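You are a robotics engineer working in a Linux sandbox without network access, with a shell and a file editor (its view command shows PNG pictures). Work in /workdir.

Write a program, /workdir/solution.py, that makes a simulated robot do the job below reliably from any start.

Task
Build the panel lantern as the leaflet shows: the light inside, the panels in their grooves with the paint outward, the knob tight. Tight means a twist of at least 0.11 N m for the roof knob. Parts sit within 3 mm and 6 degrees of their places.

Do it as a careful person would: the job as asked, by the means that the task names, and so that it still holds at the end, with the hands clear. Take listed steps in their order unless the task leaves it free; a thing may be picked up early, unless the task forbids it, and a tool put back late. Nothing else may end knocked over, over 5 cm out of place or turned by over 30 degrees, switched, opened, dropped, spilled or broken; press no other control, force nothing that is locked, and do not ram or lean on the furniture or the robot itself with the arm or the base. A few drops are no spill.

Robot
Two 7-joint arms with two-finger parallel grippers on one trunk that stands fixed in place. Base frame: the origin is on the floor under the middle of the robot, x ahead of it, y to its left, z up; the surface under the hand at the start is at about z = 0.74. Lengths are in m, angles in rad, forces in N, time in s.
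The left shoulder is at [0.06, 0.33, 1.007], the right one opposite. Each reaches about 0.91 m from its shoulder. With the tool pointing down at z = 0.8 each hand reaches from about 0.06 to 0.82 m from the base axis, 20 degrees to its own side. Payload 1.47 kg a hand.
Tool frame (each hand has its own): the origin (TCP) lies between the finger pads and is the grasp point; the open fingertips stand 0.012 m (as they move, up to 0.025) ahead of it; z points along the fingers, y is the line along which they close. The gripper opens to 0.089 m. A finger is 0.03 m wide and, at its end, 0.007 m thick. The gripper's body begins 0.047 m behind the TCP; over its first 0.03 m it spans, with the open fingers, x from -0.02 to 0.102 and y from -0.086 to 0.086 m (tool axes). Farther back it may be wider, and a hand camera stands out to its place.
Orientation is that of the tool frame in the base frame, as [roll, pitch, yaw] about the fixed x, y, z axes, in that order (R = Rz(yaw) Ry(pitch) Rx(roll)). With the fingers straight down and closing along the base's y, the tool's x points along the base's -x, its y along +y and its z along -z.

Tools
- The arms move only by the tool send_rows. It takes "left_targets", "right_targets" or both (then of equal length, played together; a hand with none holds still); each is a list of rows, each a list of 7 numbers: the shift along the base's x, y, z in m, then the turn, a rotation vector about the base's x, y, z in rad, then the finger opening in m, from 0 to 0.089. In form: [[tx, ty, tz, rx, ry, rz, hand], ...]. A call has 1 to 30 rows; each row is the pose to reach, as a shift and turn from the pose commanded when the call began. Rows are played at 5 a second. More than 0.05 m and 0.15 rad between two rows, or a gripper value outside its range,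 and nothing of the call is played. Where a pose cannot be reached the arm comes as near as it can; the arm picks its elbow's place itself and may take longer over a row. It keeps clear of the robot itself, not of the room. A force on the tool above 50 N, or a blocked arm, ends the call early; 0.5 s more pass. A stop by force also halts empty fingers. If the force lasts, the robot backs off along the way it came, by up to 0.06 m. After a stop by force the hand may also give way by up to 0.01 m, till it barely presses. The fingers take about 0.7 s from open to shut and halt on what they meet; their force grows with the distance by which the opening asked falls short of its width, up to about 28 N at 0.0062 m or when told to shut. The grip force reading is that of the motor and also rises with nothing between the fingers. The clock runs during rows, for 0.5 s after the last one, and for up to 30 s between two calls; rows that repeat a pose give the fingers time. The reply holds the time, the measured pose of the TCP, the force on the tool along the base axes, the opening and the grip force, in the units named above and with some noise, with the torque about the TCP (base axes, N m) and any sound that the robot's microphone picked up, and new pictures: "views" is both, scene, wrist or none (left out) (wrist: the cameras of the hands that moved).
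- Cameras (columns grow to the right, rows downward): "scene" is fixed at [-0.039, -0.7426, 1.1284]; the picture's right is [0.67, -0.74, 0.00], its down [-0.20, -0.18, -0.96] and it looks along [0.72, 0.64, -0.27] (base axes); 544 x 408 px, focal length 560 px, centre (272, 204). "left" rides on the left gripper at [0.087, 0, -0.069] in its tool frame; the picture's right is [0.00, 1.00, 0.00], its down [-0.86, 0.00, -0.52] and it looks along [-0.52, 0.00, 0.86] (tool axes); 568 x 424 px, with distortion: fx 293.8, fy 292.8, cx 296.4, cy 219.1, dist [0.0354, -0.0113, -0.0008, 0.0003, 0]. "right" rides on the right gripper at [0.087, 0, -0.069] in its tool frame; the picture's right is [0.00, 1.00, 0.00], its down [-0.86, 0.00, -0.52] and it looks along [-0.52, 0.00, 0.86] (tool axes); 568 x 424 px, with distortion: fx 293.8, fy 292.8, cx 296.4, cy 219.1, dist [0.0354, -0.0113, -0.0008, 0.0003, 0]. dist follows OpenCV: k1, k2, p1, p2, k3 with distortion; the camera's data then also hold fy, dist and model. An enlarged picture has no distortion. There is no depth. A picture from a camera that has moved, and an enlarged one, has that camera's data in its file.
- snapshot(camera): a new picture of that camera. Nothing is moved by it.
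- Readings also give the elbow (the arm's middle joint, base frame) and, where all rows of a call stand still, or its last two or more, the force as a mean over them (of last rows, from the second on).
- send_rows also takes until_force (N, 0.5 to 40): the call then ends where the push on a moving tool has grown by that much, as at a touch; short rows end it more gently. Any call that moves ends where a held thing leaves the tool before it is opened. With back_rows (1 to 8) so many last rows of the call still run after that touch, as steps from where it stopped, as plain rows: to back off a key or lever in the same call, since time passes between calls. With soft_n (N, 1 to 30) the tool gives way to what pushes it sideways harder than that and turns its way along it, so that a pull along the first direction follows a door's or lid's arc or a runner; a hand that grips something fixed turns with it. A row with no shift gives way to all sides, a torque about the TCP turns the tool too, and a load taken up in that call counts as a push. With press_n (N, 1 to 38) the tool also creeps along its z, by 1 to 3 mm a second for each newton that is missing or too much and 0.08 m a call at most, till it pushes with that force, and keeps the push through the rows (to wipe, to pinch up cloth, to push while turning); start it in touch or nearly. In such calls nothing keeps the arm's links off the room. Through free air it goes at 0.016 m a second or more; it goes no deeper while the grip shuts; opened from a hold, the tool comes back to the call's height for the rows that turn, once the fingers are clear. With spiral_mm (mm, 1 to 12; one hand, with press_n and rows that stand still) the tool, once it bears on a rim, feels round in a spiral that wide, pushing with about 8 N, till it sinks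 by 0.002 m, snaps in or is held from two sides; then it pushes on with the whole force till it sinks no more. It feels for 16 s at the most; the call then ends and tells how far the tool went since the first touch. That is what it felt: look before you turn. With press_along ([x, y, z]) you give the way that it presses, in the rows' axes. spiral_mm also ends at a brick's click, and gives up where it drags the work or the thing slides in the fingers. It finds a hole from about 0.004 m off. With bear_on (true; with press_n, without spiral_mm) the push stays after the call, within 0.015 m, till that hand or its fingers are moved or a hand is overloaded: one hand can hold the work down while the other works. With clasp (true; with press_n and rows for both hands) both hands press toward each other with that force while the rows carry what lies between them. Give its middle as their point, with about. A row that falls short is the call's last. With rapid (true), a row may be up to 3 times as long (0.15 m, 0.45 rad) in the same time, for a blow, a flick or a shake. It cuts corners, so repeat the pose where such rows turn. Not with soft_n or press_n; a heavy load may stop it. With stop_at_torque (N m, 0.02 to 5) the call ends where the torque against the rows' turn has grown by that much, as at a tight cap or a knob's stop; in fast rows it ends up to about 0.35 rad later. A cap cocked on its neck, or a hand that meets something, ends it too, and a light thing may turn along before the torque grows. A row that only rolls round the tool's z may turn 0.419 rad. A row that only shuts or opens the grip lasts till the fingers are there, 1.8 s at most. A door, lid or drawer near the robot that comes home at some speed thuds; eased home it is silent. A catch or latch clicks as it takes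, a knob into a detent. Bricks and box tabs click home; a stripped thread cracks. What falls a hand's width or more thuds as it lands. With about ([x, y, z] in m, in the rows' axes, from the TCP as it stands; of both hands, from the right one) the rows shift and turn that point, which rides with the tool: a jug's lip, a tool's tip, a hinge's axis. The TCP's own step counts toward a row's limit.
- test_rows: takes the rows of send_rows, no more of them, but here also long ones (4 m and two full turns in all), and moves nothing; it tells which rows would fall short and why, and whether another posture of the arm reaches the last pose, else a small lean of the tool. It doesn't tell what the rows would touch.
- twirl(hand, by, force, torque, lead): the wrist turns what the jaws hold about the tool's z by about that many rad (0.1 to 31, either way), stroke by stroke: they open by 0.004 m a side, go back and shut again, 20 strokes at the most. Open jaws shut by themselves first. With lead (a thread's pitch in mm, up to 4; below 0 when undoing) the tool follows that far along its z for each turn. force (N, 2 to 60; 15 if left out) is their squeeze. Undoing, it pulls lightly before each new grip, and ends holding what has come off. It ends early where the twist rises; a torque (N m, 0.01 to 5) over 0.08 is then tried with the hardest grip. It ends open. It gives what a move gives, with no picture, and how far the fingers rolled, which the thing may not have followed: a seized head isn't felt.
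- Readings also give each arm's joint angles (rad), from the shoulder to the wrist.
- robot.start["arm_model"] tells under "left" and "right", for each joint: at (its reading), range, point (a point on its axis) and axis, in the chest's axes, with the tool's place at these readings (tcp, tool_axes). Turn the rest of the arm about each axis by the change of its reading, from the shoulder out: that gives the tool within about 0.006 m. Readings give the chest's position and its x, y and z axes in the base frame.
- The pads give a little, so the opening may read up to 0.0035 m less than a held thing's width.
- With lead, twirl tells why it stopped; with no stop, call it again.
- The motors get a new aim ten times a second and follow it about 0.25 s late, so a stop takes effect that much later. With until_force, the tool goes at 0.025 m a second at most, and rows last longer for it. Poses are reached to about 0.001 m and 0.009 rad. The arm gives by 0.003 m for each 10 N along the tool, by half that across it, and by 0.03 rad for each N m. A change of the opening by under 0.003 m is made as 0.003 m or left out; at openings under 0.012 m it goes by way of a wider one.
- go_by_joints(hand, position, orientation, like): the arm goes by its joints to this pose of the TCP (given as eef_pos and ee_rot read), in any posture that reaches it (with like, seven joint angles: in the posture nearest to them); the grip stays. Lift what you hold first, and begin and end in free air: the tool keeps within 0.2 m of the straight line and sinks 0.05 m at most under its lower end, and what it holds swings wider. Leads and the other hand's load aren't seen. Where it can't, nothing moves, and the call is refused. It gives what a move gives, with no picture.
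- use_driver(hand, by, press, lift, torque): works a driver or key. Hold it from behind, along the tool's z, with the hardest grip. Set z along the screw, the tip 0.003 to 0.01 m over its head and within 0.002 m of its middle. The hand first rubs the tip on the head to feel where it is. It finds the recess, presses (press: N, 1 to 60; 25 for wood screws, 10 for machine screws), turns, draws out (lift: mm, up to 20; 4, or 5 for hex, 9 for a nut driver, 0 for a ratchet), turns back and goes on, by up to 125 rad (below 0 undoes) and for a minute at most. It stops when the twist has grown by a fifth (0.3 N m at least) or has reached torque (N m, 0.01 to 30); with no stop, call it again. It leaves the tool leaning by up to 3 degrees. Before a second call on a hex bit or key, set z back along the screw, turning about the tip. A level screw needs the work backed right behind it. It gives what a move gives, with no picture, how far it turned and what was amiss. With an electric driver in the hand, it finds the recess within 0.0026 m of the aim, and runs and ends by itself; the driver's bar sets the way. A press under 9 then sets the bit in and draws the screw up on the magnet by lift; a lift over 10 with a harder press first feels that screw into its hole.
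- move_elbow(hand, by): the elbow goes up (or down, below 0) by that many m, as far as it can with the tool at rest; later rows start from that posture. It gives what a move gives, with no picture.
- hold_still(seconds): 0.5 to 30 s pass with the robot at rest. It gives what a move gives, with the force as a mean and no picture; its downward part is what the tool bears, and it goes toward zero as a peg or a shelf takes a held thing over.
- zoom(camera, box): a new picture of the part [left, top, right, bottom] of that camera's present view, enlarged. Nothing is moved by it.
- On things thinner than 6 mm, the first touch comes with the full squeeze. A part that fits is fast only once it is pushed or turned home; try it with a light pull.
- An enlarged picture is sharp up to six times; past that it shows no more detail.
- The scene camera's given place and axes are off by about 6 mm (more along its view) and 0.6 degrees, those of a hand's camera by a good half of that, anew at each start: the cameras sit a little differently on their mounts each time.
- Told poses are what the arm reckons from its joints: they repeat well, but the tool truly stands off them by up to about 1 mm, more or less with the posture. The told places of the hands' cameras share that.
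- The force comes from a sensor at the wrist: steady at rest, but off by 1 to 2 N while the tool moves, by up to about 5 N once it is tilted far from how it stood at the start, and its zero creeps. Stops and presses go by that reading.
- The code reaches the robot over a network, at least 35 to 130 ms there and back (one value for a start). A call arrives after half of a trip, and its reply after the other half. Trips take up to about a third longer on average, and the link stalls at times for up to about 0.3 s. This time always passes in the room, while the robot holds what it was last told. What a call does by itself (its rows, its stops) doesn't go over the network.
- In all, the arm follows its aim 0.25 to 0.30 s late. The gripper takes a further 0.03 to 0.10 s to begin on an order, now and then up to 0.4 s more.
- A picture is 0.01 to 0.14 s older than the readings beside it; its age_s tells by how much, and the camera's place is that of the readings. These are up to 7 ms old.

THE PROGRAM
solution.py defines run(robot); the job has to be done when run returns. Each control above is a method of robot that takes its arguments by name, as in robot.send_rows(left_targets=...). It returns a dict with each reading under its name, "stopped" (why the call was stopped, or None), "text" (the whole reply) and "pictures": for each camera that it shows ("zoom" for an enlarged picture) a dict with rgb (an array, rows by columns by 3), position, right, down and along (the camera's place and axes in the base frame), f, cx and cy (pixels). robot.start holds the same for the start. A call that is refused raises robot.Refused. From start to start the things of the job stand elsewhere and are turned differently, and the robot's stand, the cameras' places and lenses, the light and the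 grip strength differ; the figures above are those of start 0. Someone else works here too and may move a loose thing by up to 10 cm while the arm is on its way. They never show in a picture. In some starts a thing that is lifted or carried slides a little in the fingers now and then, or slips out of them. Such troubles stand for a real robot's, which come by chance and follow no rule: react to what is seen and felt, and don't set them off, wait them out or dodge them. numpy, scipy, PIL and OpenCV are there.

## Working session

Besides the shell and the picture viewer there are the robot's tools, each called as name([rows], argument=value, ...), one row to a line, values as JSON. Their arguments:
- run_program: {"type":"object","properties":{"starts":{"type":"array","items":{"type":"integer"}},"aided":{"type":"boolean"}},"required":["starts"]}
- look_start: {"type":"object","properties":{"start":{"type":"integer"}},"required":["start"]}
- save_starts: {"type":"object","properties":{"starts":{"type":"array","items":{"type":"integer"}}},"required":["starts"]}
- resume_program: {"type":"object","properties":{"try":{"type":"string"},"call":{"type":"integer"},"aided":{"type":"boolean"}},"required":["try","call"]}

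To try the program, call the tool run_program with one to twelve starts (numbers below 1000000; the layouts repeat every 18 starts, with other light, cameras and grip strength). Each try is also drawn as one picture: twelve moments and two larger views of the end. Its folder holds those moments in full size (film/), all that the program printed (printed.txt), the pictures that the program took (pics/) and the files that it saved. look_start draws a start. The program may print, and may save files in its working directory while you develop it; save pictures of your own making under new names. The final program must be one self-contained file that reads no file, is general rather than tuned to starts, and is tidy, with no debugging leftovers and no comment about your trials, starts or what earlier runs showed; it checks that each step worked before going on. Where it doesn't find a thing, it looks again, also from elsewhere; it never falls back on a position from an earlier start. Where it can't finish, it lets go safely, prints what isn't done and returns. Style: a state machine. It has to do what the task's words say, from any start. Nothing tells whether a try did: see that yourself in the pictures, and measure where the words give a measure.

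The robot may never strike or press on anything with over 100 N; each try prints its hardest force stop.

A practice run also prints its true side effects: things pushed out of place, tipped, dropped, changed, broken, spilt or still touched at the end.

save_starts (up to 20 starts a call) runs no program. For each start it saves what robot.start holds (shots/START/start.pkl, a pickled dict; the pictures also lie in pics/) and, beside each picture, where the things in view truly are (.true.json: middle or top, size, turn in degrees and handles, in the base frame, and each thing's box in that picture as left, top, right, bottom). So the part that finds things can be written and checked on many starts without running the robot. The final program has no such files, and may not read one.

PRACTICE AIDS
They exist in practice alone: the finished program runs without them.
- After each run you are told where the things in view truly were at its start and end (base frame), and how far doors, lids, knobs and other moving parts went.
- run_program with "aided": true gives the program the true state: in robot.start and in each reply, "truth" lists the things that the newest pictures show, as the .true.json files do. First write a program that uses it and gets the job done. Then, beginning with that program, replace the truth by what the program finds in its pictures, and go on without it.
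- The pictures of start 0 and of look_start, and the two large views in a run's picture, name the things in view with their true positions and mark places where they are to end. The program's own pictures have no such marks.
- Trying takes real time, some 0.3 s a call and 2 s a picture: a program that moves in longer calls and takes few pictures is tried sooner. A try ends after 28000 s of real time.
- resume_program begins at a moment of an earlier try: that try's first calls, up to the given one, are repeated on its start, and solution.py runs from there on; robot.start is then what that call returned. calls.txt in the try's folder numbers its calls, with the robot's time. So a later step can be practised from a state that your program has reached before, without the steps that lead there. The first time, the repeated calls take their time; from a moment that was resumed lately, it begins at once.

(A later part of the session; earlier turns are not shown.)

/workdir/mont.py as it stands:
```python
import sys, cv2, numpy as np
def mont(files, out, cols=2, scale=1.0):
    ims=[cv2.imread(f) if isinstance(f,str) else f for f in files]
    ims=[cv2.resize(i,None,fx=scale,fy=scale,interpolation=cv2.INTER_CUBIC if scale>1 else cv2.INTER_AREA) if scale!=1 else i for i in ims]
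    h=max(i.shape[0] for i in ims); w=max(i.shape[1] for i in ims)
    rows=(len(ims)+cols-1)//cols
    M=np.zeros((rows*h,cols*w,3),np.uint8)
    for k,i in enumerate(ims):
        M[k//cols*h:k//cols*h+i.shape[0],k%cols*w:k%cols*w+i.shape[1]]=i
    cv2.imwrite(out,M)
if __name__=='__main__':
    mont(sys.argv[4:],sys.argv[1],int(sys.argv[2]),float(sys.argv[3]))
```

```bash
cd /workdir && cat src/70_job.py dev/debug.py build.py
```

```text
# ---------------------------------------------------------------- the job

State = enum.Enum('State', 'SURVEY ARRANGE DRAG CHOOSE PICK ALIGN INSERT SCREW RELEASE CHECK RECOVER FINISH END')
Step = collections.namedtuple('Step', 'name parts host seat')

STANDING = freedom(1.5, 1.5, 0.5, 1, 1, 3)          # a part in a block or in the lantern
HELD = {LIGHT: freedom(2, 0.4, 1, 0.5, 1, 0), POST: freedom(3, 0.4, 1, 0.3, 1.5, 0.4),
        PANEL: freedom(2, 0.4, 0.7, 0.3, 1, 0.4), ROOF: freedom(2, 0.5, 1, 1, 2, 3), KNOB: freedom(2, 0.4, 1, 0.5, 1, 0)}
TOLERANCE = {LIGHT: 0.35 * MM, POST: 0.25 * MM, PANEL: 0.25 * MM, ROOF: 1 * MM, KNOB: 0.4 * MM}


class Job:
    MOST_TROUBLES = 14

    def __init__(self, robot):
        self.link = Link(robot)
        self.arms = [Arm(self.link, 'left'), Arm(self.link, 'right')]
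        self.bench = bench = Bench()
        self.planner = Planner(bench, self.arms)
        self.steps = ([Step('the light', [bench.light], bench.base, LIGHT_SEAT)]
                      + [Step(f'post {k + 1}', bench.posts, bench.base, m) for k, m in enumerate(POST_SEATS)]
                      + [Step(f'panel {k + 1}', bench.panels, bench.base, m) for k, m in enumerate(PANEL_SEATS)]
                      + [Step('the roof', [bench.roof], bench.base, ROOF_SEAT),
                         Step('the knob', [bench.knob], bench.roof, KNOB_SEAT)])
        self.state = State.SURVEY
        self.move = None
        self.troubles = 0

    def run(self):
        while self.state is not State.END:
            try:
                self.state = getattr(self, self.state.name.lower())()
            except Trouble as trouble:
                print(f'{self.state.name}: {trouble}')
                self.troubles += 1
                self.state = State.RECOVER if self.troubles <= self.MOST_TROUBLES else State.FINISH

    # ------------------------------------------------------------ getting about

    def body(self, arm):
        """Points of the hand and of what it holds, in the tool frame."""
        held = [carry(t.local, t.shape.skin) for t in self.bench.all if t.carrier is arm]
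        return np.concatenate([hand_skin(arm.opening)] + held)

    def travel(self, arm, goal):
        arm.move(*self.planner.route(arm, goal, self.body(arm)))
        arm.parked = False

    def park(self, arm):
        if not arm.parked:
            self.travel(arm, tool_pose((0.38, arm.sign * 0.42, 1.08), 0, 30 * DEG))
            arm.parked = True

    def take_turn(self, arm):
        """Gets the other arm out of the way."""
        for other in self.arms:
            if other is not arm:
                self.park(other)
        return arm

    def nearest_arm(self, thing):
        return self.take_turn(min(self.arms, key=lambda arm: length(thing.place - arm.shoulder)))

    # ------------------------------------------------------------ looking

    def overview(self, ahead=0.0, aside=0.0):
        """One picture from each hand, high above the table."""
        shots = []
        for arm, y in zip(self.arms, (0.13, -0.25)):
            view = arm.drawn_in(tool_pose((0.51 + ahead, y + arm.sign * aside, 1.11), 0, 30 * DEG))
            if arm.table_colour is None:
                arm.unwind(view)
            else:
                self.travel(arm, view)
            shots.append(arm.snapshot())
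            if arm.table_colour is None:
                arm.table_colour = shots[-1].table_colour()
        return shots

    def calibrate(self, arm, overview):
        """Finds how the camera sits on the hand, from several views of the base."""
        bench, base, shots = self.bench, self.bench.base, []
        arm.mount = np.eye(4)
        if not bench.find([overview], base) and base.carrier is None and not self.arms[1].calibrated:
            raise Trouble('the base is not seen')
        self.take_turn(arm)
        for turn, tilt, distance in ((0, 30, 0.24), (50, 35, 0.22), (90, 5, 0.24), (-45, 30, 0.32), (-90, 10, 0.24)):
            self.travel(arm, self.planner.vantage(arm, base.place, turn * DEG, tilt * DEG, distance))
            shots.append(arm.zoom(base.points, 20))
            result = fit(shots, BASE, base.pose, ON_TABLE, bench.things([base]), 8 * MM,
                         mount_slack=freedom(3, 3, 4, 0.6, 0.6, 0.6))
            if result.share < 0.65:
                raise Trouble(f'the {arm.side} camera does not show the base where it should be')
            base.pose = result.pose
        arm.calibrated = True

    def survey(self):
        bench = self.bench
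        for ahead, aside in ((0, 0), (0.07, 0.06), (-0.05, 0.14)):
            shots = self.overview(ahead, aside)
            for shot in shots[::-1]:
                if not shot.arm.calibrated:
                    self.calibrate(shot.arm, shot)
            if bench.table is None:
                bench.outline_table(shots)
            loose = [t for t in bench.all if t.carrier is None]
            for thing in loose:
                if thing not in bench.lost and thing is not bench.leaflet and not bench.refit(shots, thing, share=0.65):
                    bench.lost.add(thing)
            for thing in loose:
                if thing in bench.lost:
                    bench.find(shots, thing)
            if not bench.lost:
                return State.ALIGN if self.move else State.ARRANGE
        raise Trouble('not found: ' + ', '.join(t.shape.name for t in bench.lost))

    def study(self, part):
        """Looks at a part from near by: where it is, and how its grooves or its paint face."""
        bench, arm = self.bench, self.nearest_arm(part)
        holder = part.carrier or part
        middle = carry(part.pose, (0, 0, 0.6 * part.shape.height))
        self.travel(arm, self.planner.vantage(arm, middle, tilt=(55 if part.shape is PANEL else 30) * DEG))
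        if not bench.refit([arm.zoom(holder.points, 20)], holder, reach=5 * MM):
            raise Trouble(f'the {holder.shape.name} is not where it was')
        if part.shape is POST:
            shot = arm.zoom(carry(part.pose, skin(boxes((-14, 14, -14, 14, 70, 116)))))
            start = fit([shot], POST, part.pose, STANDING, bench.things([part])).pose
            fits = sorted((fit([shot], POST, start @ upright(0, 0, 0, k * QUARTER), STANDING, bench.things([part]), MM)
                           for k in range(4)), key=lambda f: -f.share)
            if fits[0].share < 0.65 or fits[0].share - fits[1].share < 0.04:
                raise Trouble('the grooves of a post are not seen')
            part.pose = fits[0].pose
        if part.shape is PANEL:
            shot = arm.zoom(part.points)
            face = carry(part.pose, grid(np.arange(-30, 31, 3) * MM, [0.0], 0.0) + np.arange(60, 85, 3)[:, None] * MM * UP)
            painted = shot.sample(shot.colours['wood'], shot.project(face)).mean() < 0.5
            if painted != (carry(inverse(part.pose), shot.eye[:3, 3])[1] < 0):
                part.pose = part.pose @ upright(0, 0, 0, np.pi)

    def look_at_held(self, shot):
        """Measures how the part sits in the fingers."""
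        move = self.move
        part, others = move.part, self.bench.things([move.part])
        result = fit([shot], part.shape, shot.tool @ move.hold, HELD[part.shape], others, 2 * MM, move.grasp.pads)
        if result.share < 0.5:
            raise Trouble(f'the {part.shape.name} is not seen in the fingers')
        part.pose = result.pose

    def look_at_seat(self, shot):
        """Measures where the part has to go."""
        move, bench = self.move, self.bench
        if move.host is None:
            return move.seat
        if not bench.refit([shot], move.host, freedom(2, 2, 0.7, 0, 0, 2), 2 * MM):
            raise Trouble(f'the {move.host.shape.name} is not where it was')
        target = move.target
        if move.part.shape is PANEL and move.host is bench.base:
            grooves = []
            for side in (-1, 1):
                post = min(bench.posts, key=lambda t: length(t.place - carry(target, (side * 43 * MM, 0, 0))))
                bench.refit([shot], post, freedom(0.5, 0.5, 0.2, 0.4, 0.4, 1.5), 1.2 * MM)
                grooves.append(min(carry(post.pose, np.array([(6, 0, 104), (0, 6, 104)]) * MM),
                                   key=lambda p: length((p - target[:3, 3])[:2])))
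            (x, y, _), (dx, dy, _) = np.mean(grooves, axis=0), grooves[1] - grooves[0]
            target = upright(x, y, target[2, 3], np.arctan2(dy, dx))
        return target

    # ------------------------------------------------------------ bringing the base within reach

    def arrange(self):
        bench, planner = self.bench, self.planner
        if planner.base_spare(bench.base.pose) > 0.006:
            return State.CHOOSE
        swept = np.concatenate([bench.base.points[::7] + place - bench.base.place for place in planner.base_path()])
        for thing in (bench.light, bench.knob):
            if thing.carrier is None and distance_to(swept, thing.pose, thing.shape.solids).min() < 0.015:
                self.study(thing)
                self.move = planner.move_aside(thing, swept)
                if self.move is None:
                    raise Trouble(f'the {thing.shape.name} is in the way of the base')
                return State.PICK
        return State.DRAG

    def drag(self):
        """Slides the base by shut fingers in its recess."""
        bench, base, arm = self.bench, self.bench.base, self.nearest_arm(self.bench.base)
        path = self.planner.base_path()

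        def in_recess(place, tilt):
            m = tool_pose(place + UP * (16 * MM + 9 * MM * np.sin(tilt)), arm.bearing(base.place), tilt)
            return shifted(m, -tip_ahead(0) * m[:3, 2])

        tilt = next((t for t in (0, 10 * DEG, 20 * DEG) if arm.reaches(shifted(in_recess(base.place, t), 0.04 * UP), 0.004)),
                    30 * DEG)
        arm.opening = 0.0
        self.travel(arm, shifted(in_recess(base.place, tilt), 0.04 * UP))
        if not bench.refit([arm.zoom(base.points, 20)], base):
            raise Trouble('the base is not where it was')
        floor = in_recess(base.place, tilt)
        arm.move(shifted(floor, 0.012 * UP))
        if not arm.feel(shifted(floor, -4 * MM * UP), 4) or arm.pose[2, 3] > floor[2, 3] + 3 * MM:
            raise Trouble('the fingers did not find the recess')
        start, way = shifted(arm.aim, 2 * MM * UP), path[-1] - path[0]
        places = path + [path[-1] + 7 * MM * way / length(way)]
        if arm.play([shifted(start, place - path[0]) for place in places], until_force=10):
            raise Trouble('the base does not slide')
        arm.move(shifted(arm.aim, 0.04 * UP - 4 * MM * way / length(way)))
        base.pose = shifted(base.pose, way)
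        self.travel(arm, self.planner.vantage(arm, base.place))
        if not bench.find([arm.snapshot()], base, base.place[:2] - 0.03, base.place[:2] + 0.03):
            raise Trouble('the base is not seen after sliding it')
        return State.ARRANGE

    # ------------------------------------------------------------ one part after the other

    def choose(self):
        if not self.steps:
            return State.FINISH
        step = self.steps[0]
        part = min((t for t in step.parts if t.carrier is not step.host),
                   key=lambda t: min(length(t.place - arm.shoulder) for arm in self.arms))
        self.study(part)
        self.move = (self.planner.best_move(part, FOR_BUILDING[part.shape], step.host, [step.seat], ENTRY[part.shape])
                     or self.planner.move_aside(part))
        if self.move is None:
            raise Trouble(f'there is no way to take the {part.shape.name}')
        return State.PICK

    def pick(self):
        move = self.move
        part, grasp, arm = move.part, move.grasp, self.take_turn(move.arm)
        arm.opening = grasp.opening
        self.travel(arm, arm.drawn_in(shifted(part.pose @ grasp.tool, 0.04 * UP), 0.003))
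        slack = STANDING if part.carrier else freedom(5, 5, 0.5, 0, 0, 5)
        if not self.bench.refit([arm.zoom(part.points)], part, slack):
            raise Trouble(f'the {part.shape.name} is not where it was')
        goal = part.pose @ grasp.tool
        arm.move(shifted(goal, 0.025 * UP))
        if arm.feel(goal, 6, 5 * MM):
            raise Trouble(f'the fingers met something on the way to the {part.shape.name}')
        arm.set_fingers(0)
        if not -4.5 * MM < arm.gap - grasp.width < 2 * MM or arm.gap < 0.4 * MM:
            raise Trouble(f'the {part.shape.name} is not between the fingers')
        part.carrier, part.local = arm, move.hold
        arm.move(shifted(arm.aim, 0.022 * UP), step=8 * MM)
        return State.ALIGN

    def align(self):
        """Brings the part just above its seat, by pictures that show both."""
        move = self.move
        part, arm = move.part, self.take_turn(move.arm)
        hover = shifted(move.target @ inverse(part.local), (move.entry + 0.016) * UP)
        if length((hover - arm.aim)[:2, 3]) > 0.01:
            self.travel(arm, arm.drawn_in(hover, 0.002))
        foot = part.shape.skin[part.shape.skin[:, 2] == 0]
        tolerance = TOLERANCE[part.shape] if move.host else 2 * MM
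        for _ in range(4):
            around = carry(move.target, skin(boxes((-40, 40, -40, 40, 0, 0))) + move.entry * UP)
            shot = arm.zoom(np.concatenate([part.points, around]))
            self.look_at_held(shot)
            move.goal = self.look_at_seat(shot) @ inverse(part.local)
            hover = shifted(move.goal, (move.entry + 2 * MM) * UP)
            off = carry(hover @ part.local, foot) - carry(part.pose, foot)
            if np.abs(off[:, :2]).max() < 1.4 * tolerance and np.abs(off[:, 2]).max() < 3 * MM:
                break
            if off[:, 2].min() < -3 * MM:
                arm.move(shifted(hover, (arm.aim[2, 3] - hover[2, 3]) * UP), hover)
            arm.home_in(hover, carry(part.local, foot), tolerance)
        return State.SCREW if move.host is self.bench.roof else State.INSERT

    def insert(self):
        move, arm = self.move, self.move.arm

        def down_to(height):
            return shifted(arm.aim, (move.goal[2, 3] + height - arm.pose[2, 3]) * UP)

        touched = arm.feel(down_to(move.entry - 4 * MM), 3, 1 * MM)
        if not touched:
            touched = arm.feel(down_to(-4 * MM), 6, 3 * MM)
        if touched and arm.pose[2, 3] - move.goal[2, 3] < 2.5 * MM:
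            return State.RELEASE
        move.tries += 1
        arm.move(down_to(move.entry + 2 * MM), step=8 * MM)
        if move.tries > 10:
            raise Trouble(f'the {move.part.shape.name} does not go in')
        return State.ALIGN

    def screw(self):
        raise Trouble('not written')

    def release(self):
        move = self.move
        part, arm = move.part, move.arm
        if part.shape is POST and move.host is self.bench.base:
            outward = move.target[:3, :3] @ (-1, -1, 0)
            arm.move(shifted(arm.aim, 0.8 * MM * outward + 0.5 * MM * UP))
        part.ride_with(move.host)
        arm.set_fingers(move.grasp.width + 0.014)
        arm.move(shifted(arm.aim, 0.025 * UP), step=0.012)
        return State.CHECK

    def check(self):
        """Sees that the part has stayed in its seat."""
        move, bench, arm = self.move, self.bench, self.move.arm
        part, self.move = move.part, None
        part.local = move.seat
        self.travel(arm, self.planner.vantage(arm, carry(part.pose, (0, 0, part.shape.height)), distance=0.18))
        shot = arm.zoom(np.concatenate([part.points, (move.host or part).points]))
        if move.host:
            bench.refit([shot], move.host)
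        if not bench.refit([shot], part, STANDING):
            raise Trouble(f'the {part.shape.name} is not seen in its place')
        if move.host is self.steps[0].host and part in self.steps[0].parts:
            self.steps.pop(0)
        return State.ARRANGE

    def recover(self):
        return State.FINISH

    def finish(self):
        for arm in self.arms:
            self.park(arm)
        print('Not done: ' + ', '.join(step.name for step in self.steps) if self.steps else 'The lantern is built.')
        return State.END


def run(robot):
    Job(robot).run()


# ================= development only
import pickle, base64, traceback, sys
_LOG=open('log.txt','w'); _J=[None]; _N=[0]; _SH=[0]; _SNAP=[]; _TRUTH=[None]; _FITS=[]
def log(*a):
    j=_J[0]; print('%3d %6.1f'%(_N[0],j.link.readings['time_s'] if j else 0),*a,file=_LOG,flush=True)
def _p(m,ref=None):
    if ref is not None: m=inverse(ref)@m
    return '(%.2f %.2f %.2f | %.2f %.2f %.2f)'%(*(m[:3,3]*1000),*np.degrees(Rotation.from_matrix(m[:3,:3]).as_rotvec()))
_call=Link.call
def call(self,name,**kw):
    r=_call(self,name,**kw); _N[0]+=1
    if r.get('truth'): _TRUTH[0]=r['truth']
    if name not in('zoom','snapshot'):
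        side=kw.get('hand') or ('left' if 'left_targets' in kw else 'right')
        a=_J[0].arms[side=='right']; m=a.pose; q=a.reading('joint angles')
        o={k:v for k,v in kw.items() if 'targets' not in k and k not in('position','orientation','like','hand')}
        log('  ',name[:5],side[0],len(kw.get(side+'_targets',[])),o or '','at %.1f %.1f %.1f'%tuple(m[:3,3]*1000),'h/t/r %.1f %.1f %.1f'%tuple(np.degrees(tool_angles(m))),'F',a.reading('contact_force'),'Tz',a.reading('ft_torque')[2],'gap %.1f'%(a.gap*1000),'q3 %.2f q7 %.2f/%.2f'%(q[2],q[6],a.posture(m)[1]),('STOP '+r['stopped']) if r['stopped'] else '')
        if name=='twirl' or 'press_n' in kw or 'stop_at_torque' in kw: log('     ',r['text'].replace('\n',' ; ')[:400])
        for k,v in r.items():
            if 'sound' in k and v: log('   SOUND',v)
    return r
Link.call=call
_shot=Shot.__init__
def shot_init(self,picture,arm):
    _shot(self,picture,arm); self.n=_N[0]; self.marks={}
    _flush(); _FITS.append(self)
Shot.__init__=shot_init
def _flush():
    for s in _FITS[-3:]:
        if not s.marks or getattr(s,'drawn',None)==list(map(id,s.marks.values())): continue
        k=2; im=cv2.resize(s.rgb[...,::-1].astype(np.uint8),None,fx=k,fy=k,interpolation=cv2.INTER_CUBIC)
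        for px in s.marks.values():
            for p in px: cv2.circle(im,tuple(np.round(((p+.5)*k-.5)*16).astype(int).tolist()),16,(0,0,255),-1,cv2.LINE_AA,4)
        cv2.putText(im,str(s.n),(5,25),0,.8,(255,255,255),2)
        cv2.imwrite('ov_%03d.jpg'%s.n,im,[1,85]); s.drawn=list(map(id,s.marks.values()))
    del _FITS[:-3]
_fit=fit
def fit(shots,shape,guess,slack=ON_TABLE,things=(),*a,**kw):
    r=_fit(shots,shape,guess,slack,things,*a,**kw)
    if sys._getframe(1).f_code.co_name!='find' or r.share>0.6: log('    fit',shape.name,[s.n for s in shots],'share %.2f n %d'%(r.share,r.count),'d',_p(r.pose,guess),'at %.1f %.1f %.1f'%tuple(r.pose[:3,3]*1000),('mount '+_p(shots[0].arm.mount)) if 'mount_slack' in kw else '')
    for s in shots:
        key=(shape.name,tuple(np.round(r.pose[:2,3]/0.03)))
        if r.share>=getattr(s,'best',{}).get(key,0):
            s.best={**getattr(s,'best',{}),key:r.share}
            s.marks[key]=s.project(carry(r.pose,visible_edges(s,shape,r.pose,things)[0]))
    return r
def _dump(j):
    T=j.bench.all+j.arms; ix=lambda t:None if t is None else T.index(t); m=j.move
    return dict(call=_N[0],state=j.state.name,things=[(ix(t.carrier),t.local.copy(),t in j.bench.lost) for t in j.bench.all],table=j.bench.table,steps=len(j.steps),
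        arms=[{k:v for k,v in vars(a).items() if k!='link'} for a in j.arms],
        move=m and dict(vars(m),part=ix(m.part),arm=ix(m.arm),host=ix(m.host),grasp=tuple(m.grasp)))
def _restore(robot,d):
    class R: start=dict(robot.start,**{'arm_model':{s:dict(point=[[0,0,0]]) for s in('left','right')},'pictures':{s:dict(f=1,cx=0,cy=0,rgb=np.zeros((2,2,3)),position=[0,0,0],right=[1,0,0],down=[0,1,0],along=[0,0,1]) for s in('left','right')}})
    j=Job(R); j.link.robot=robot; T=j.bench.all+j.arms; ob=lambda i:None if i is None else T[i]
    j.bench.lost=set(); j.bench.table=d['table']; j.state=State[d['state']]; j.steps=j.steps[len(j.steps)-d['steps']:]
    for t,(c,l,lost) in zip(j.bench.all,d['things']):
        t.carrier,t.local=ob(c),l
        if lost: j.bench.lost.add(t)
    for a,v in zip(j.arms,d['arms']): vars(a).update(v)
    if d['move']:
        m=d['move']; j.move=Move(ob(m['part']),ob(m['arm']),Grasp(*m['grasp']),ob(m['host']),m['seat'],m['entry'])
        vars(j.move).update({k:v for k,v in m.items() if k not in('part','arm','host','grasp')})
    _N[0]=d['call']; return j
def _wrap(name):
    f=getattr(Job,name)
    def g(self):
        _SNAP.append(pickle.dumps(_dump(self))); pickle.dump(_SNAP,open('states.pkl','wb'))
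        m=self.move
        log(name.upper(),self.steps[0].name if self.steps else '',('%s %s try %d'%(m.arm.side,m.part.shape.name,m.tries)) if m else '')
        try: return f(self)
        except Trouble as t: log('TROUBLE',t); raise
        finally: _flush()
    setattr(Job,name,g)
for _s in State:
    if _s is not State.END: _wrap(_s.name.lower())
_ins=Job.insert
def _insert(self):
    m=self.move; a=m.arm; f=m.part.shape.skin[m.part.shape.skin[:,2]==0]; T=m.goal@m.part.local
    off=carry(inverse(T),carry(m.part.pose,f))-f
    r=_ins(self); log('RESULT',m.part.shape.name,'try',m.tries,r.name,'off x %.2f..%.2f y %.2f..%.2f'%tuple(1000*v for v in(off[:,0].min(),off[:,0].max(),off[:,1].min(),off[:,1].max())),'left %.1f'%((a.pose[2,3]-m.goal[2,3])*1000)); return r
Job.insert=_insert
RESUME=None
def run(robot):
    j=_J[0]=_restore(robot,pickle.loads(base64.b64decode(RESUME))) if RESUME else Job(robot)
    try: j.run()
    except Exception: log(traceback.format_exc()); print(traceback.format_exc()[-600:])
    log('END')
"""build.py final | dev [RUN CALL [STATE]] [+extra.py]"""
import sys,glob,pickle,base64
src=''.join(open(f).read() for f in sorted(glob.glob('/workdir/src/*.py')))
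args=[a for a in sys.argv[1:] if a[0]!='+']
if args[0]=='dev':
    src+=open('/workdir/dev/debug.py').read()
    if len(args)>1:
        S=[s for s in pickle.load(open(f'/workdir/runs/{args[1]}/states.pkl','rb')) if pickle.loads(s)['call']==int(args[2]) and (len(args)<4 or pickle.loads(s)['state']==args[3])]
        print([pickle.loads(s)['state'] for s in S])
        src=src.replace('RESUME=None','RESUME=%r'%base64.b64encode(S[0]).decode())
    for a in sys.argv[1:]:
        if a[0]=='+': src+='\n'+open(a[1:]).read()
compile(src,'s','exec'); open('/workdir/solution.py','w').write(src)
```

```bash
cd /workdir && ls runs | tail -8; for s in 3; do grep -n "RESULT\|TROUBLE\|^ *[0-9]* *[0-9.]* [A-Z]" runs/012_start$s/log.txt | cut -c1-150 | head -60; done
```

```text
009_start14
009_start3
010_start14
011_start14
012_start0
012_start11
012_start14
012_start3
1:  0    0.0 SURVEY the light 
42: 26   50.1 ARRANGE the light 
43: 26   50.1 CHOOSE the light 
46: 28   60.7 PICK the light left light try 0
53: 34   69.6 ALIGN the light left light try 0
62: 40   78.1 INSERT the light left light try 0
65: 42   81.6 RESULT light try 1 ALIGN off x -0.23..-0.15 y 0.08..0.15 left 8.0
66: 42   81.6 ALIGN the light left light try 1
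69: 43   81.6 INSERT the light left light try 1
72: 45   84.9 RESULT light try 2 ALIGN off x -0.09..0.00 y 0.43..0.53 left 8.0
73: 45   84.9 ALIGN the light left light try 2
76: 46   84.9 INSERT the light left light try 2
79: 48   88.3 RESULT light try 2 RELEASE off x 0.02..0.12 y 0.26..0.36 left 2.3
80: 48   88.3 RELEASE the light left light try 2
83: 50   90.8 CHECK the light left light try 2
87: 52   93.2 ARRANGE post 1 
88: 52   93.2 CHOOSE post 1 
97: 56  100.6 PICK post 1 right post try 0
104: 62  108.1 ALIGN post 1 right post try 0
118: 73  122.9 INSERT post 1 right post try 0
121: 75  125.3 RESULT post try 1 ALIGN off x -0.26..-0.22 y -0.20..-0.16 left 16.4
122: 75  125.3 ALIGN post 1 right post try 1
125: 76  125.3 INSERT post 1 right post try 1
128: 78  127.8 RESULT post try 2 ALIGN off x -0.36..-0.30 y 0.12..0.17 left 16.3
129: 78  127.8 ALIGN post 1 right post try 2
132: 79  127.8 INSERT post 1 right post try 2
135: 81  130.4 RESULT post try 3 ALIGN off x -0.34..-0.29 y 0.02..0.07 left 17.0
136: 81  130.4 ALIGN post 1 right post try 3
161:101  150.8 INSERT post 1 right post try 3
164:103  153.4 RESULT post try 4 ALIGN off x -0.28..-0.20 y 0.04..0.12 left 16.9
165:103  153.4 ALIGN post 1 right post try 4
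171:106  154.9 INSERT post 1 right post try 4
174:108  157.5 RESULT post try 5 ALIGN off x -0.34..-0.24 y -0.04..0.05 left 17.1
175:108  157.5 ALIGN post 1 right post try 5
178:109  157.5 INSERT post 1 right post try 5
181:111  160.1 RESULT post try 6 ALIGN off x -0.34..-0.24 y 0.11..0.21 left 17.2
182:111  160.1 ALIGN post 1 right post try 6
185:112  160.1 INSERT post 1 right post try 6
188:114  162.7 RESULT post try 7 ALIGN off x -0.34..-0.23 y -0.04..0.07 left 17.1
189:114  162.7 ALIGN post 1 right post try 7
201:122  169.3 INSERT post 1 right post try 7
204:124  172.1 RESULT post try 8 ALIGN off x -0.30..-0.22 y -0.01..0.07 left 16.9
205:124  172.1 ALIGN post 1 right post try 8
208:125  172.1 INSERT post 1 right post try 8
211:127  174.8 RESULT post try 9 ALIGN off x -0.30..-0.22 y -0.04..0.05 left 16.9
212:127  174.8 ALIGN post 1 right post try 9
215:128  174.8 INSERT post 1 right post try 9
218:130  177.6 RESULT post try 10 ALIGN off x -0.31..-0.25 y -0.01..0.04 left 16.9
219:130  177.6 ALIGN post 1 right post try 10
222:131  177.6 INSERT post 1 right post try 10
225:133  180.1 TROUBLE the post does not go in
226:133  180.1 RECOVER post 1 right post try 11
227:133  180.1 FINISH post 1 right post try 11
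229:134  185.2 END
```

```bash
cd /workdir && sed -n '30,136p' runs/012_start3/log.txt | cut -c1-190; ls runs/012_start3 | tr '\n' ' '
```

```text
 26   50.1     fit base [2, 4] share 0.91 n 336 d (-2.40 -0.09 -0.56 | 0.00 0.00 0.74) at 571.1 -25.2 739.4 
 26   50.1     fit roof [2, 4] share 0.89 n 148 d (1.38 -1.57 0.54 | 0.00 0.00 0.29) at 566.0 -361.9 740.5 
 26   50.1     fit roof [2, 4] share 0.89 n 148 d (1.38 -1.57 0.54 | 0.00 0.00 0.29) at 566.0 -361.9 740.5 
 26   50.1     fit roof [2, 4] share 0.61 n 103 d (5.36 3.67 0.20 | 0.00 0.00 0.61) at 579.9 -24.3 740.2 
 26   50.1     fit panel block [2, 4] share 0.84 n 132 d (-0.29 1.46 -1.82 | 0.00 0.00 1.70) at 566.5 174.1 738.2 
 26   50.1     fit panel block [2, 4] share 0.84 n 132 d (-0.29 1.46 -1.83 | 0.00 0.00 1.71) at 566.5 174.1 738.2 
 26   50.1     fit post block [2, 4] share 0.74 n 107 d (0.27 -2.31 0.85 | 0.00 0.00 0.38) at 661.3 -212.3 740.9 
 26   50.1     fit post block [2, 4] share 0.74 n 107 d (0.27 -2.31 0.85 | 0.00 0.00 0.38) at 661.3 -212.3 740.9 
 26   50.1     fit light [2, 4] share 0.89 n 54 d (0.82 1.07 -0.01 | 0.00 0.00 0.00) at 724.8 277.1 740.0 
 26   50.1     fit light [2, 4] share 0.89 n 54 d (0.82 1.07 -0.01 | 0.00 0.00 0.00) at 724.8 277.1 740.0 
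 26   50.1     fit knob [2, 4] share 0.69 n 61 d (-0.05 -1.23 -0.20 | 0.00 0.00 0.00) at 730.0 -322.2 739.8 
 26   50.1     fit knob [2, 4] share 0.69 n 61 d (-0.04 -1.24 -0.20 | 0.00 0.00 0.00) at 730.0 -322.2 739.8 
 26   50.1 ARRANGE the light 
 26   50.1 CHOOSE the light 
 27   60.7    send_ l 18  at 688.0 280.2 901.6 h/t/r -4.7 30.3 -0.1 F [0.2 0.2 0.1] Tz -0.01 gap 88.8 q3 -0.81 q7 -0.59/-0.00 
 28   60.7     fit light [28] share 1.00 n 32 d (-2.30 -0.30 0.96 | 0.00 0.00 0.00) at 722.5 276.8 740.9 
 28   60.7 PICK the light left light try 0
 29   63.6    send_ l 10  at 721.7 277.2 812.8 h/t/r -0.3 -0.0 -0.1 F [ 0.   0.  -0.1] Tz 0.0 gap 62.0 q3 -0.77 q7 -0.25/0.07 
 30   63.6     fit light [30] share 1.00 n 55 d (-0.27 -0.22 0.67 | 0.00 0.00 0.00) at 722.2 276.5 741.6 
 31   64.8    send_ l 2  at 721.9 277.1 799.0 h/t/r -0.3 0.1 -0.1 F [ 0.  -0.3  0. ] Tz 0.0 gap 62.0 q3 -0.76 q7 -0.26/0.07 
 32   66.4    send_ l 5 {'until_force': 6} at 721.7 277.4 774.5 h/t/r -0.3 0.1 -0.1 F [-0.1  0.1  0.1] Tz 0.01 gap 62.0 q3 -0.73 q7 -0.26/0.07 
 33   68.2    send_ l 1  at 721.7 277.3 774.6 h/t/r -0.3 0.1 -0.1 F [ 0.   0.  -0.1] Tz 0.01 gap 37.2 q3 -0.73 q7 -0.26/0.07 
 34   69.6    send_ l 4  at 722.3 276.8 796.1 h/t/r -0.3 0.1 -0.1 F [ 0.   0.  -0.3] Tz 0.0 gap 37.2 q3 -0.74 q7 -0.25/0.07 
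 34   69.6 ALIGN the light left light try 0
 35   74.2    send_ l 19  at 570.9 -24.3 810.3 h/t/r -38.8 0.1 -0.2 F [ 0.3  0.2 -0.1] Tz 0.01 gap 37.2 q3 -0.65 q7 -0.38/-0.07 
 36   74.2     fit light [36] share 0.94 n 35 d (1.40 -0.45 0.56 | -0.07 0.22 -0.00) at 571.7 -25.7 778.6 
 36   74.2     fit base [36] share 1.00 n 47 d (2.17 -0.14 0.86 | 0.00 0.00 -0.75) at 573.2 -25.7 740.2 
 37   75.6    send_ l 3  at 571.2 -24.1 796.5 h/t/r -39.4 0.1 -0.2 F [0.1 0.2 0. ] Tz 0.01 gap 37.2 q3 -0.64 q7 -0.40/-0.08 
 38   76.9    send_ l 3  at 571.2 -24.0 796.8 h/t/r -39.4 0.1 -0.2 F [ 0.3  0.  -0.1] Tz 0.0 gap 37.2 q3 -0.64 q7 -0.40/-0.08 
 39   78.1    send_ l 3  at 572.3 -24.3 796.5 h/t/r -39.4 0.1 -0.2 F [ 0.   0.1 -0.1] Tz 0.0 gap 37.2 q3 -0.63 q7 -0.40/-0.08 
 40   78.1     fit light [40] share 0.97 n 35 d (1.29 -0.30 0.53 | -0.05 0.23 -0.00) at 573.1 -25.5 764.7 
 40   78.1     fit base [40] share 1.00 n 25 d (-0.03 -0.01 0.04 | 0.00 0.00 0.01) at 573.2 -25.7 740.3 
 40   78.1 INSERT the light left light try 0
 41   80.5    send_ l 7 {'until_force': 3} at 573.0 -24.4 790.6 h/t/r -39.4 0.1 -0.2 F [0.  0.1 0.2] Tz 0.0 gap 37.2 q3 -0.63 q7 -0.40/-0.08 STOP stopped in row 7 (left hand): the force on t
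 42   81.6    send_ l 2  at 572.5 -23.9 796.0 h/t/r -39.4 0.1 -0.2 F [ 0.1  0.1 -0.3] Tz 0.01 gap 37.2 q3 -0.63 q7 -0.39/-0.08 
 42   81.6 RESULT light try 1 ALIGN off x -0.23..-0.15 y 0.08..0.15 left 8.0
 42   81.6 ALIGN the light left light try 1
 43   81.6     fit light [43] share 1.00 n 35 d (1.43 -0.25 0.55 | 0.04 0.33 -0.00) at 573.4 -25.1 764.2 
 43   81.6     fit base [43] share 1.00 n 25 d (-0.03 0.15 0.02 | 0.00 0.00 -0.03) at 573.2 -25.5 740.3 
 43   81.6 INSERT the light left light try 1
 44   83.9    send_ l 6 {'until_force': 3} at 572.8 -24.4 790.7 h/t/r -39.4 0.1 -0.2 F [0.3 0.2 0.2] Tz 0.01 gap 37.2 q3 -0.62 q7 -0.40/-0.08 STOP stopped in row 6 (left hand): the force on 
 45   84.9    send_ l 2  at 572.3 -24.1 796.0 h/t/r -39.4 0.1 -0.2 F [ 0.2 -0.1 -0.3] Tz 0.0 gap 37.2 q3 -0.63 q7 -0.39/-0.08 
 45   84.9 RESULT light try 2 ALIGN off x -0.09..0.00 y 0.43..0.53 left 8.0
 45   84.9 ALIGN the light left light try 2
 46   84.9     fit light [46] share 0.95 n 38 d (1.65 -0.12 0.40 | 0.01 0.10 -0.00) at 573.5 -25.4 764.1 
 46   84.9     fit base [46] share 1.00 n 22 d (0.08 -0.02 0.02 | 0.00 0.00 -0.01) at 573.2 -25.6 740.3 
 46   84.9 INSERT the light left light try 2
 47   87.0    send_ l 6 {'until_force': 3} at 573.0 -24.3 790.5 h/t/r -39.4 0.2 -0.2 F [0.2 0.1 0.3] Tz 0.0 gap 37.2 q3 -0.62 q7 -0.40/-0.08 
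 48   88.3    send_ l 3 {'until_force': 6} at 572.7 -24.1 790.5 h/t/r -39.4 0.1 -0.2 F [0.1 0.3 0.5] Tz 0.01 gap 37.2 q3 -0.62 q7 -0.39/-0.08 STOP stopped in row 3 (left hand): the force on 
 48   88.3 RESULT light try 2 RELEASE off x 0.02..0.12 y 0.26..0.36 left 2.3
 48   88.3 RELEASE the light left light try 2
 49   89.4    send_ l 1  at 572.7 -24.1 790.4 h/t/r -39.4 0.1 -0.2 F [0.2 0.1 0. ] Tz 0.0 gap 51.6 q3 -0.62 q7 -0.39/-0.08 
 50   90.8    send_ l 4  at 571.9 -24.3 815.3 h/t/r -39.4 0.1 -0.2 F [0. 0. 0.] Tz 0.0 gap 51.6 q3 -0.63 q7 -0.38/-0.08 
 50   90.8 CHECK the light left light try 2
 51   93.2    send_ l 9  at 542.2 -4.2 908.9 h/t/r -34.9 29.9 0.0 F [ 0.2  0.1 -0.1] Tz -0.01 gap 51.6 q3 -0.73 q7 -0.40/-0.00 
 52   93.2     fit base [52] share 0.95 n 143 d (0.19 -0.15 -0.11 | 0.00 0.00 0.02) at 573.4 -25.7 740.2 
 52   93.2     fit light [52] share 1.00 n 32 d (-0.40 0.43 0.35 | -0.06 -0.04 -0.00) at 573.4 -25.2 756.5 
 52   93.2 ARRANGE post 1 
 52   93.2 CHOOSE post 1 
 53   97.2    send_ l 15  at 379.0 420.4 1080.1 h/t/r -0.2 30.1 -0.2 F [-0.1  0.1  0. ] Tz 0.0 gap 51.6 q3 -0.60 q7 0.33/-0.28 
 54  100.6    send_ r 10  at 595.4 -249.2 935.4 h/t/r 8.5 30.3 -0.2 F [ 1.1 -1.  -0.1] Tz 0.08 gap 88.8 q3 -0.71 q7 -0.01/-0.00 
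 55  100.6     fit post block [55] share 1.00 n 40 d (1.18 -0.43 -1.06 | 0.00 0.00 0.23) at 662.5 -212.7 739.8 
 56  100.6     fit post [56] share 0.89 n 44 d (-0.03 0.08 0.20 | -0.08 -0.02 0.10) at 632.7 -243.0 748.0 
 56  100.6     fit post [56] share 0.89 n 44 d (0.00 -0.01 0.19 | -0.01 0.00 0.01) at 632.7 -243.0 748.2 
 56  100.6     fit post [56] share 0.98 n 44 d (-0.01 -0.01 0.20 | 0.01 0.01 0.01) at 632.8 -243.0 748.2 
 56  100.6     fit post [56] share 0.89 n 44 d (-0.01 0.00 0.16 | 0.01 -0.02 -0.00) at 632.8 -243.0 748.2 
 56  100.6     fit post [56] share 0.80 n 44 d (0.00 0.00 0.15 | -0.00 -0.01 -0.01) at 632.7 -243.0 748.1 
 56  100.6 PICK post 1 right post try 0
 57  102.7    send_ r 4  at 628.1 -244.1 889.4 h/t/r 0.5 20.0 -0.2 F [ 0.8 -0.8  0.3] Tz 0.03 gap 39.6 q3 -0.69 q7 -0.03/-0.16 
 58  102.7     fit post [58] share 0.92 n 74 d (0.13 0.04 -0.16 | 0.17 -0.07 -0.14) at 632.7 -242.8 748.0 
 59  103.9    send_ r 2  at 627.9 -243.4 874.5 h/t/r 0.5 20.1 -0.2 F [ 1.  -0.9  0.1] Tz 0.04 gap 39.6 q3 -0.66 q7 -0.06/-0.17 
 60  105.5    send_ r 5 {'until_force': 6} at 628.7 -243.7 849.2 h/t/r 0.6 20.0 -0.2 F [ 1.1 -0.8  0. ] Tz 0.03 gap 39.6 q3 -0.60 q7 -0.10/-0.17 
 61  106.7    send_ r 1  at 628.7 -243.6 849.4 h/t/r 0.6 20.1 -0.2 F [ 1.  -0.7  0. ] Tz 0.04 gap 20.0 q3 -0.60 q7 -0.10/-0.17 
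 62  108.1    send_ r 4  at 628.7 -244.1 871.6 h/t/r 0.6 20.1 -0.2 F [ 1.1 -1.  -0.6] Tz 0.03 gap 20.0 q3 -0.64 q7 -0.06/-0.16 
 62  108.1 ALIGN post 1 right post try 0
 63  112.8    send_ r 20  at 622.3 3.7 879.9 h/t/r 80.2 20.1 -0.1 F [-0.2  0.8  0.4] Tz -0.03 gap 20.0 q3 -0.32 q7 -1.31/0.95 
 64  112.8     fit post [64] share 0.97 n 60 d (0.78 0.43 -0.63 | -0.16 -0.22 0.05) at 622.4 8.1 777.7 
 64  112.8     fit base [64] share 0.89 n 64 d (-0.24 -0.12 -0.98 | 0.00 0.00 0.98) at 573.1 -25.8 739.2 
 65  114.3    send_ r 3  at 622.1 5.2 865.5 h/t/r 81.2 19.9 -0.6 F [0.  0.6 0.7] Tz -0.01 gap 20.0 q3 -0.31 q7 -1.33/0.97 
 66  115.5    send_ r 3  at 621.8 5.6 865.2 h/t/r 81.1 19.9 -0.5 F [-0.7  0.6  1.3] Tz -0.04 gap 20.0 q3 -0.30 q7 -1.33/0.97 
 67  116.7    send_ r 3  at 621.9 5.6 865.3 h/t/r 81.2 19.9 -0.4 F [-0.3  0.8  0.6] Tz -0.04 gap 20.0 q3 -0.30 q7 -1.33/0.97 
 68  117.9    send_ r 3  at 621.4 5.5 865.6 h/t/r 81.2 20.3 -0.6 F [0.  0.5 0.7] Tz -0.01 gap 20.0 q3 -0.30 q7 -1.34/0.97 
 69  119.2    send_ r 3  at 621.3 6.9 865.4 h/t/r 80.6 19.8 -0.4 F [-0.1  0.6  0.9] Tz -0.01 gap 20.0 q3 -0.31 q7 -1.32/0.96 
 70  120.4    send_ r 3  at 621.6 6.0 865.3 h/t/r 81.3 19.9 -0.4 F [0.2 1.3 0.7] Tz -0.02 gap 20.0 q3 -0.30 q7 -1.33/0.97 
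 71  121.6    send_ r 3  at 621.8 6.0 865.8 h/t/r 80.9 19.9 -0.4 F [0.1 0.8 0.4] Tz -0.01 gap 20.0 q3 -0.30 q7 -1.32/0.97 
 72  122.9    send_ r 3  at 621.8 6.1 865.6 h/t/r 81.3 19.9 -0.4 F [0.1 0.9 0.5] Tz -0.02 gap 20.0 q3 -0.30 q7 -1.33/0.97 
 73  122.9     fit post [73] share 0.65 n 60 d (0.73 -0.18 -0.07 | -0.14 -0.21 0.11) at 622.4 10.6 763.9 
 73  122.9     fit base [73] share 0.91 n 45 d (0.14 0.09 -0.16 | 0.00 0.00 0.15) at 573.3 -25.8 739.1 
 73  122.9 INSERT post 1 right post try 0
 74  124.2    send_ r 7 {'until_force': 3} at 621.9 6.0 865.2 h/t/r 81.3 19.9 -0.4 F [0.  0.7 0.5] Tz -0.02 gap 20.0 q3 -0.30 q7 -1.33/0.97 STOP stopped in row 2 (right hand): the force on t
 75  125.3    send_ r 2  at 621.9 6.0 865.2 h/t/r 81.3 19.9 -0.4 F [0.  0.7 0.7] Tz -0.02 gap 20.0 q3 -0.30 q7 -1.33/0.97 
 75  125.3 RESULT post try 1 ALIGN off x -0.26..-0.22 y -0.20..-0.16 left 16.4
 75  125.3 ALIGN post 1 right post try 1
 76  125.3     fit post [76] share 0.62 n 60 d (0.84 0.09 -0.36 | 0.56 -0.19 0.07) at 622.3 10.3 763.2 
 76  125.3     fit base [76] share 0.91 n 45 d (-0.09 -0.02 -0.14 | 0.00 0.00 -0.01) at 573.2 -25.8 738.9 
 76  125.3 INSERT post 1 right post try 1
 77  126.8    send_ r 7 {'until_force': 3} at 621.9 6.0 865.2 h/t/r 81.3 19.9 -0.4 F [0.  0.8 1.2] Tz -0.02 gap 20.0 q3 -0.30 q7 -1.33/0.97 STOP stopped in row 3 (right hand): the force on t
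 78  127.8    send_ r 2  at 621.9 6.0 865.2 h/t/r 81.3 19.9 -0.4 F [-0.2  0.9  1. ] Tz -0.02 gap 20.0 q3 -0.30 q7 -1.33/0.97 
 78  127.8 RESULT post try 2 ALIGN off x -0.36..-0.30 y 0.12..0.17 left 16.3
 78  127.8 ALIGN post 1 right post try 2
 79  127.8     fit post [79] share 0.66 n 59 d (0.79 0.07 0.26 | 0.10 -0.24 0.11) at 622.4 10.3 763.8 
 79  127.8     fit base [79] share 0.93 n 43 d (0.08 -0.10 -0.05 | 0.00 0.00 0.02) at 573.3 -25.9 738.9 
 79  127.8 INSERT post 1 right post try 2
 80  129.4    send_ r 7 {'until_force': 3} at 621.9 6.0 865.2 h/t/r 81.3 19.9 -0.4 F [-0.2  0.6  0.9] Tz -0.02 gap 20.0 q3 -0.30 q7 -1.33/0.97 STOP stopped in row 3 (right hand): the force o
 81  130.4    send_ r 2  at 622.0 6.0 865.2 h/t/r 81.4 19.9 -0.2 F [-0.5  0.6  2.8] Tz -0.02 gap 20.0 q3 -0.30 q7 -1.33/0.97 
 81  130.4 RESULT post try 3 ALIGN off x -0.34..-0.29 y 0.02..0.07 left 17.0
 81  130.4 ALIGN post 1 right post try 3
calls.txt film film.png log.txt ov_004.jpg ov_007.jpg ov_009.jpg ov_011.jpg ov_013.jpg ov_015.jpg ov_018.jpg ov_020.jpg ov_022.jpg ov_024.jpg ov_026.jpg ov_028.jpg ov_030.jpg ov_036.jpg ov_040.jpg ov_043.jpg ov_046.jpg ov_052.jpg ov_055.jpg ov_056.jpg ov_058.jpg ov_064.jpg ov_073.jpg ov_076.jpg ov_079.jpg ov_082.jpg ov_088.jpg ov_093.jpg ov_101.jpg ov_104.jpg ov_106.jpg ov_109.jpg ov_112.jpg ov_115.jpg ov_120.jpg ov_122.jpg ov_125.jpg ov_128.jpg ov_131.jpg pics printed.txt solution.py states.pkl 
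```

View /workdir/runs/012_start3/ov_076.jpg

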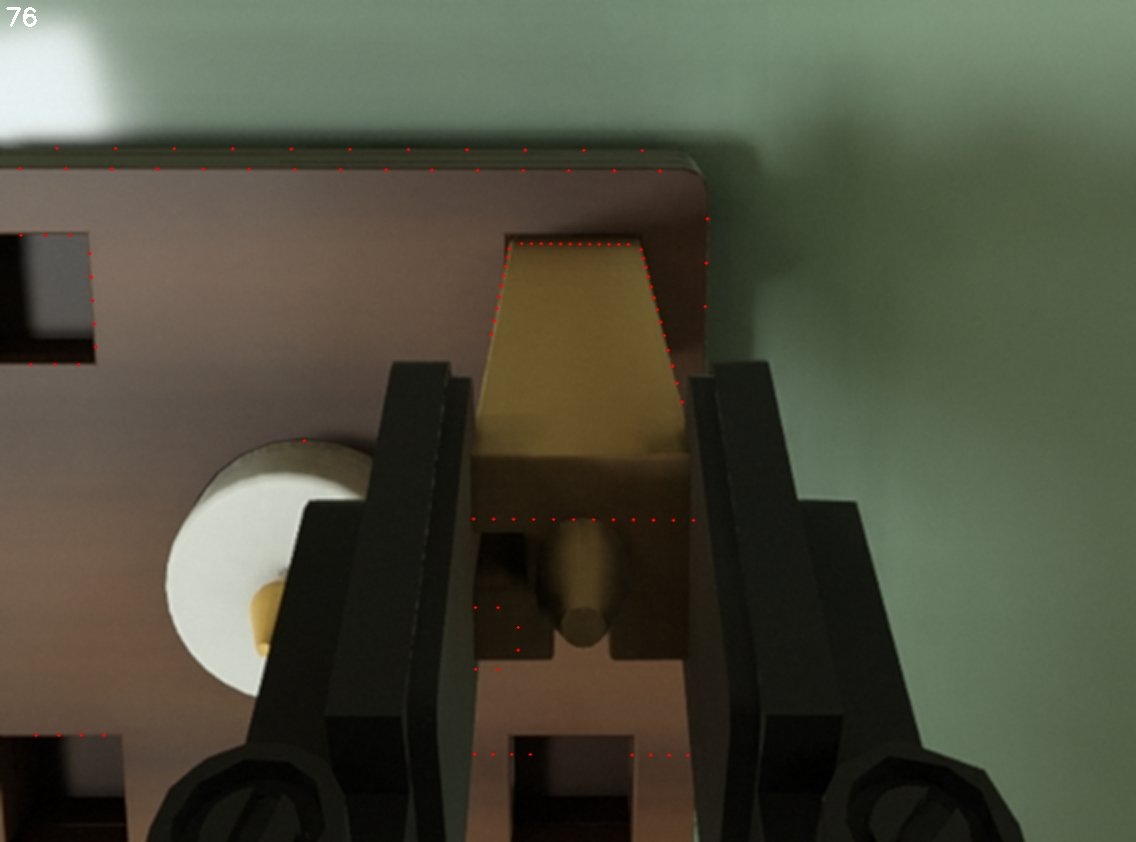

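```bash
cd /workdir && python3 mont.py pics/a.png 2 0.62 runs/012_start3/ov_058.jpg runs/012_start3/ov_064.jpg runs/012_start3/ov_073.jpg runs/012_start3/ov_131.jpg; cat runs/012_start3/printed.txt | head
```

```text
INSERT: the post does not go in
Not done: post 1, post 2, post 3, post 4, panel 1, panel 2, panel 3, panel 4, the roof, the knob
```

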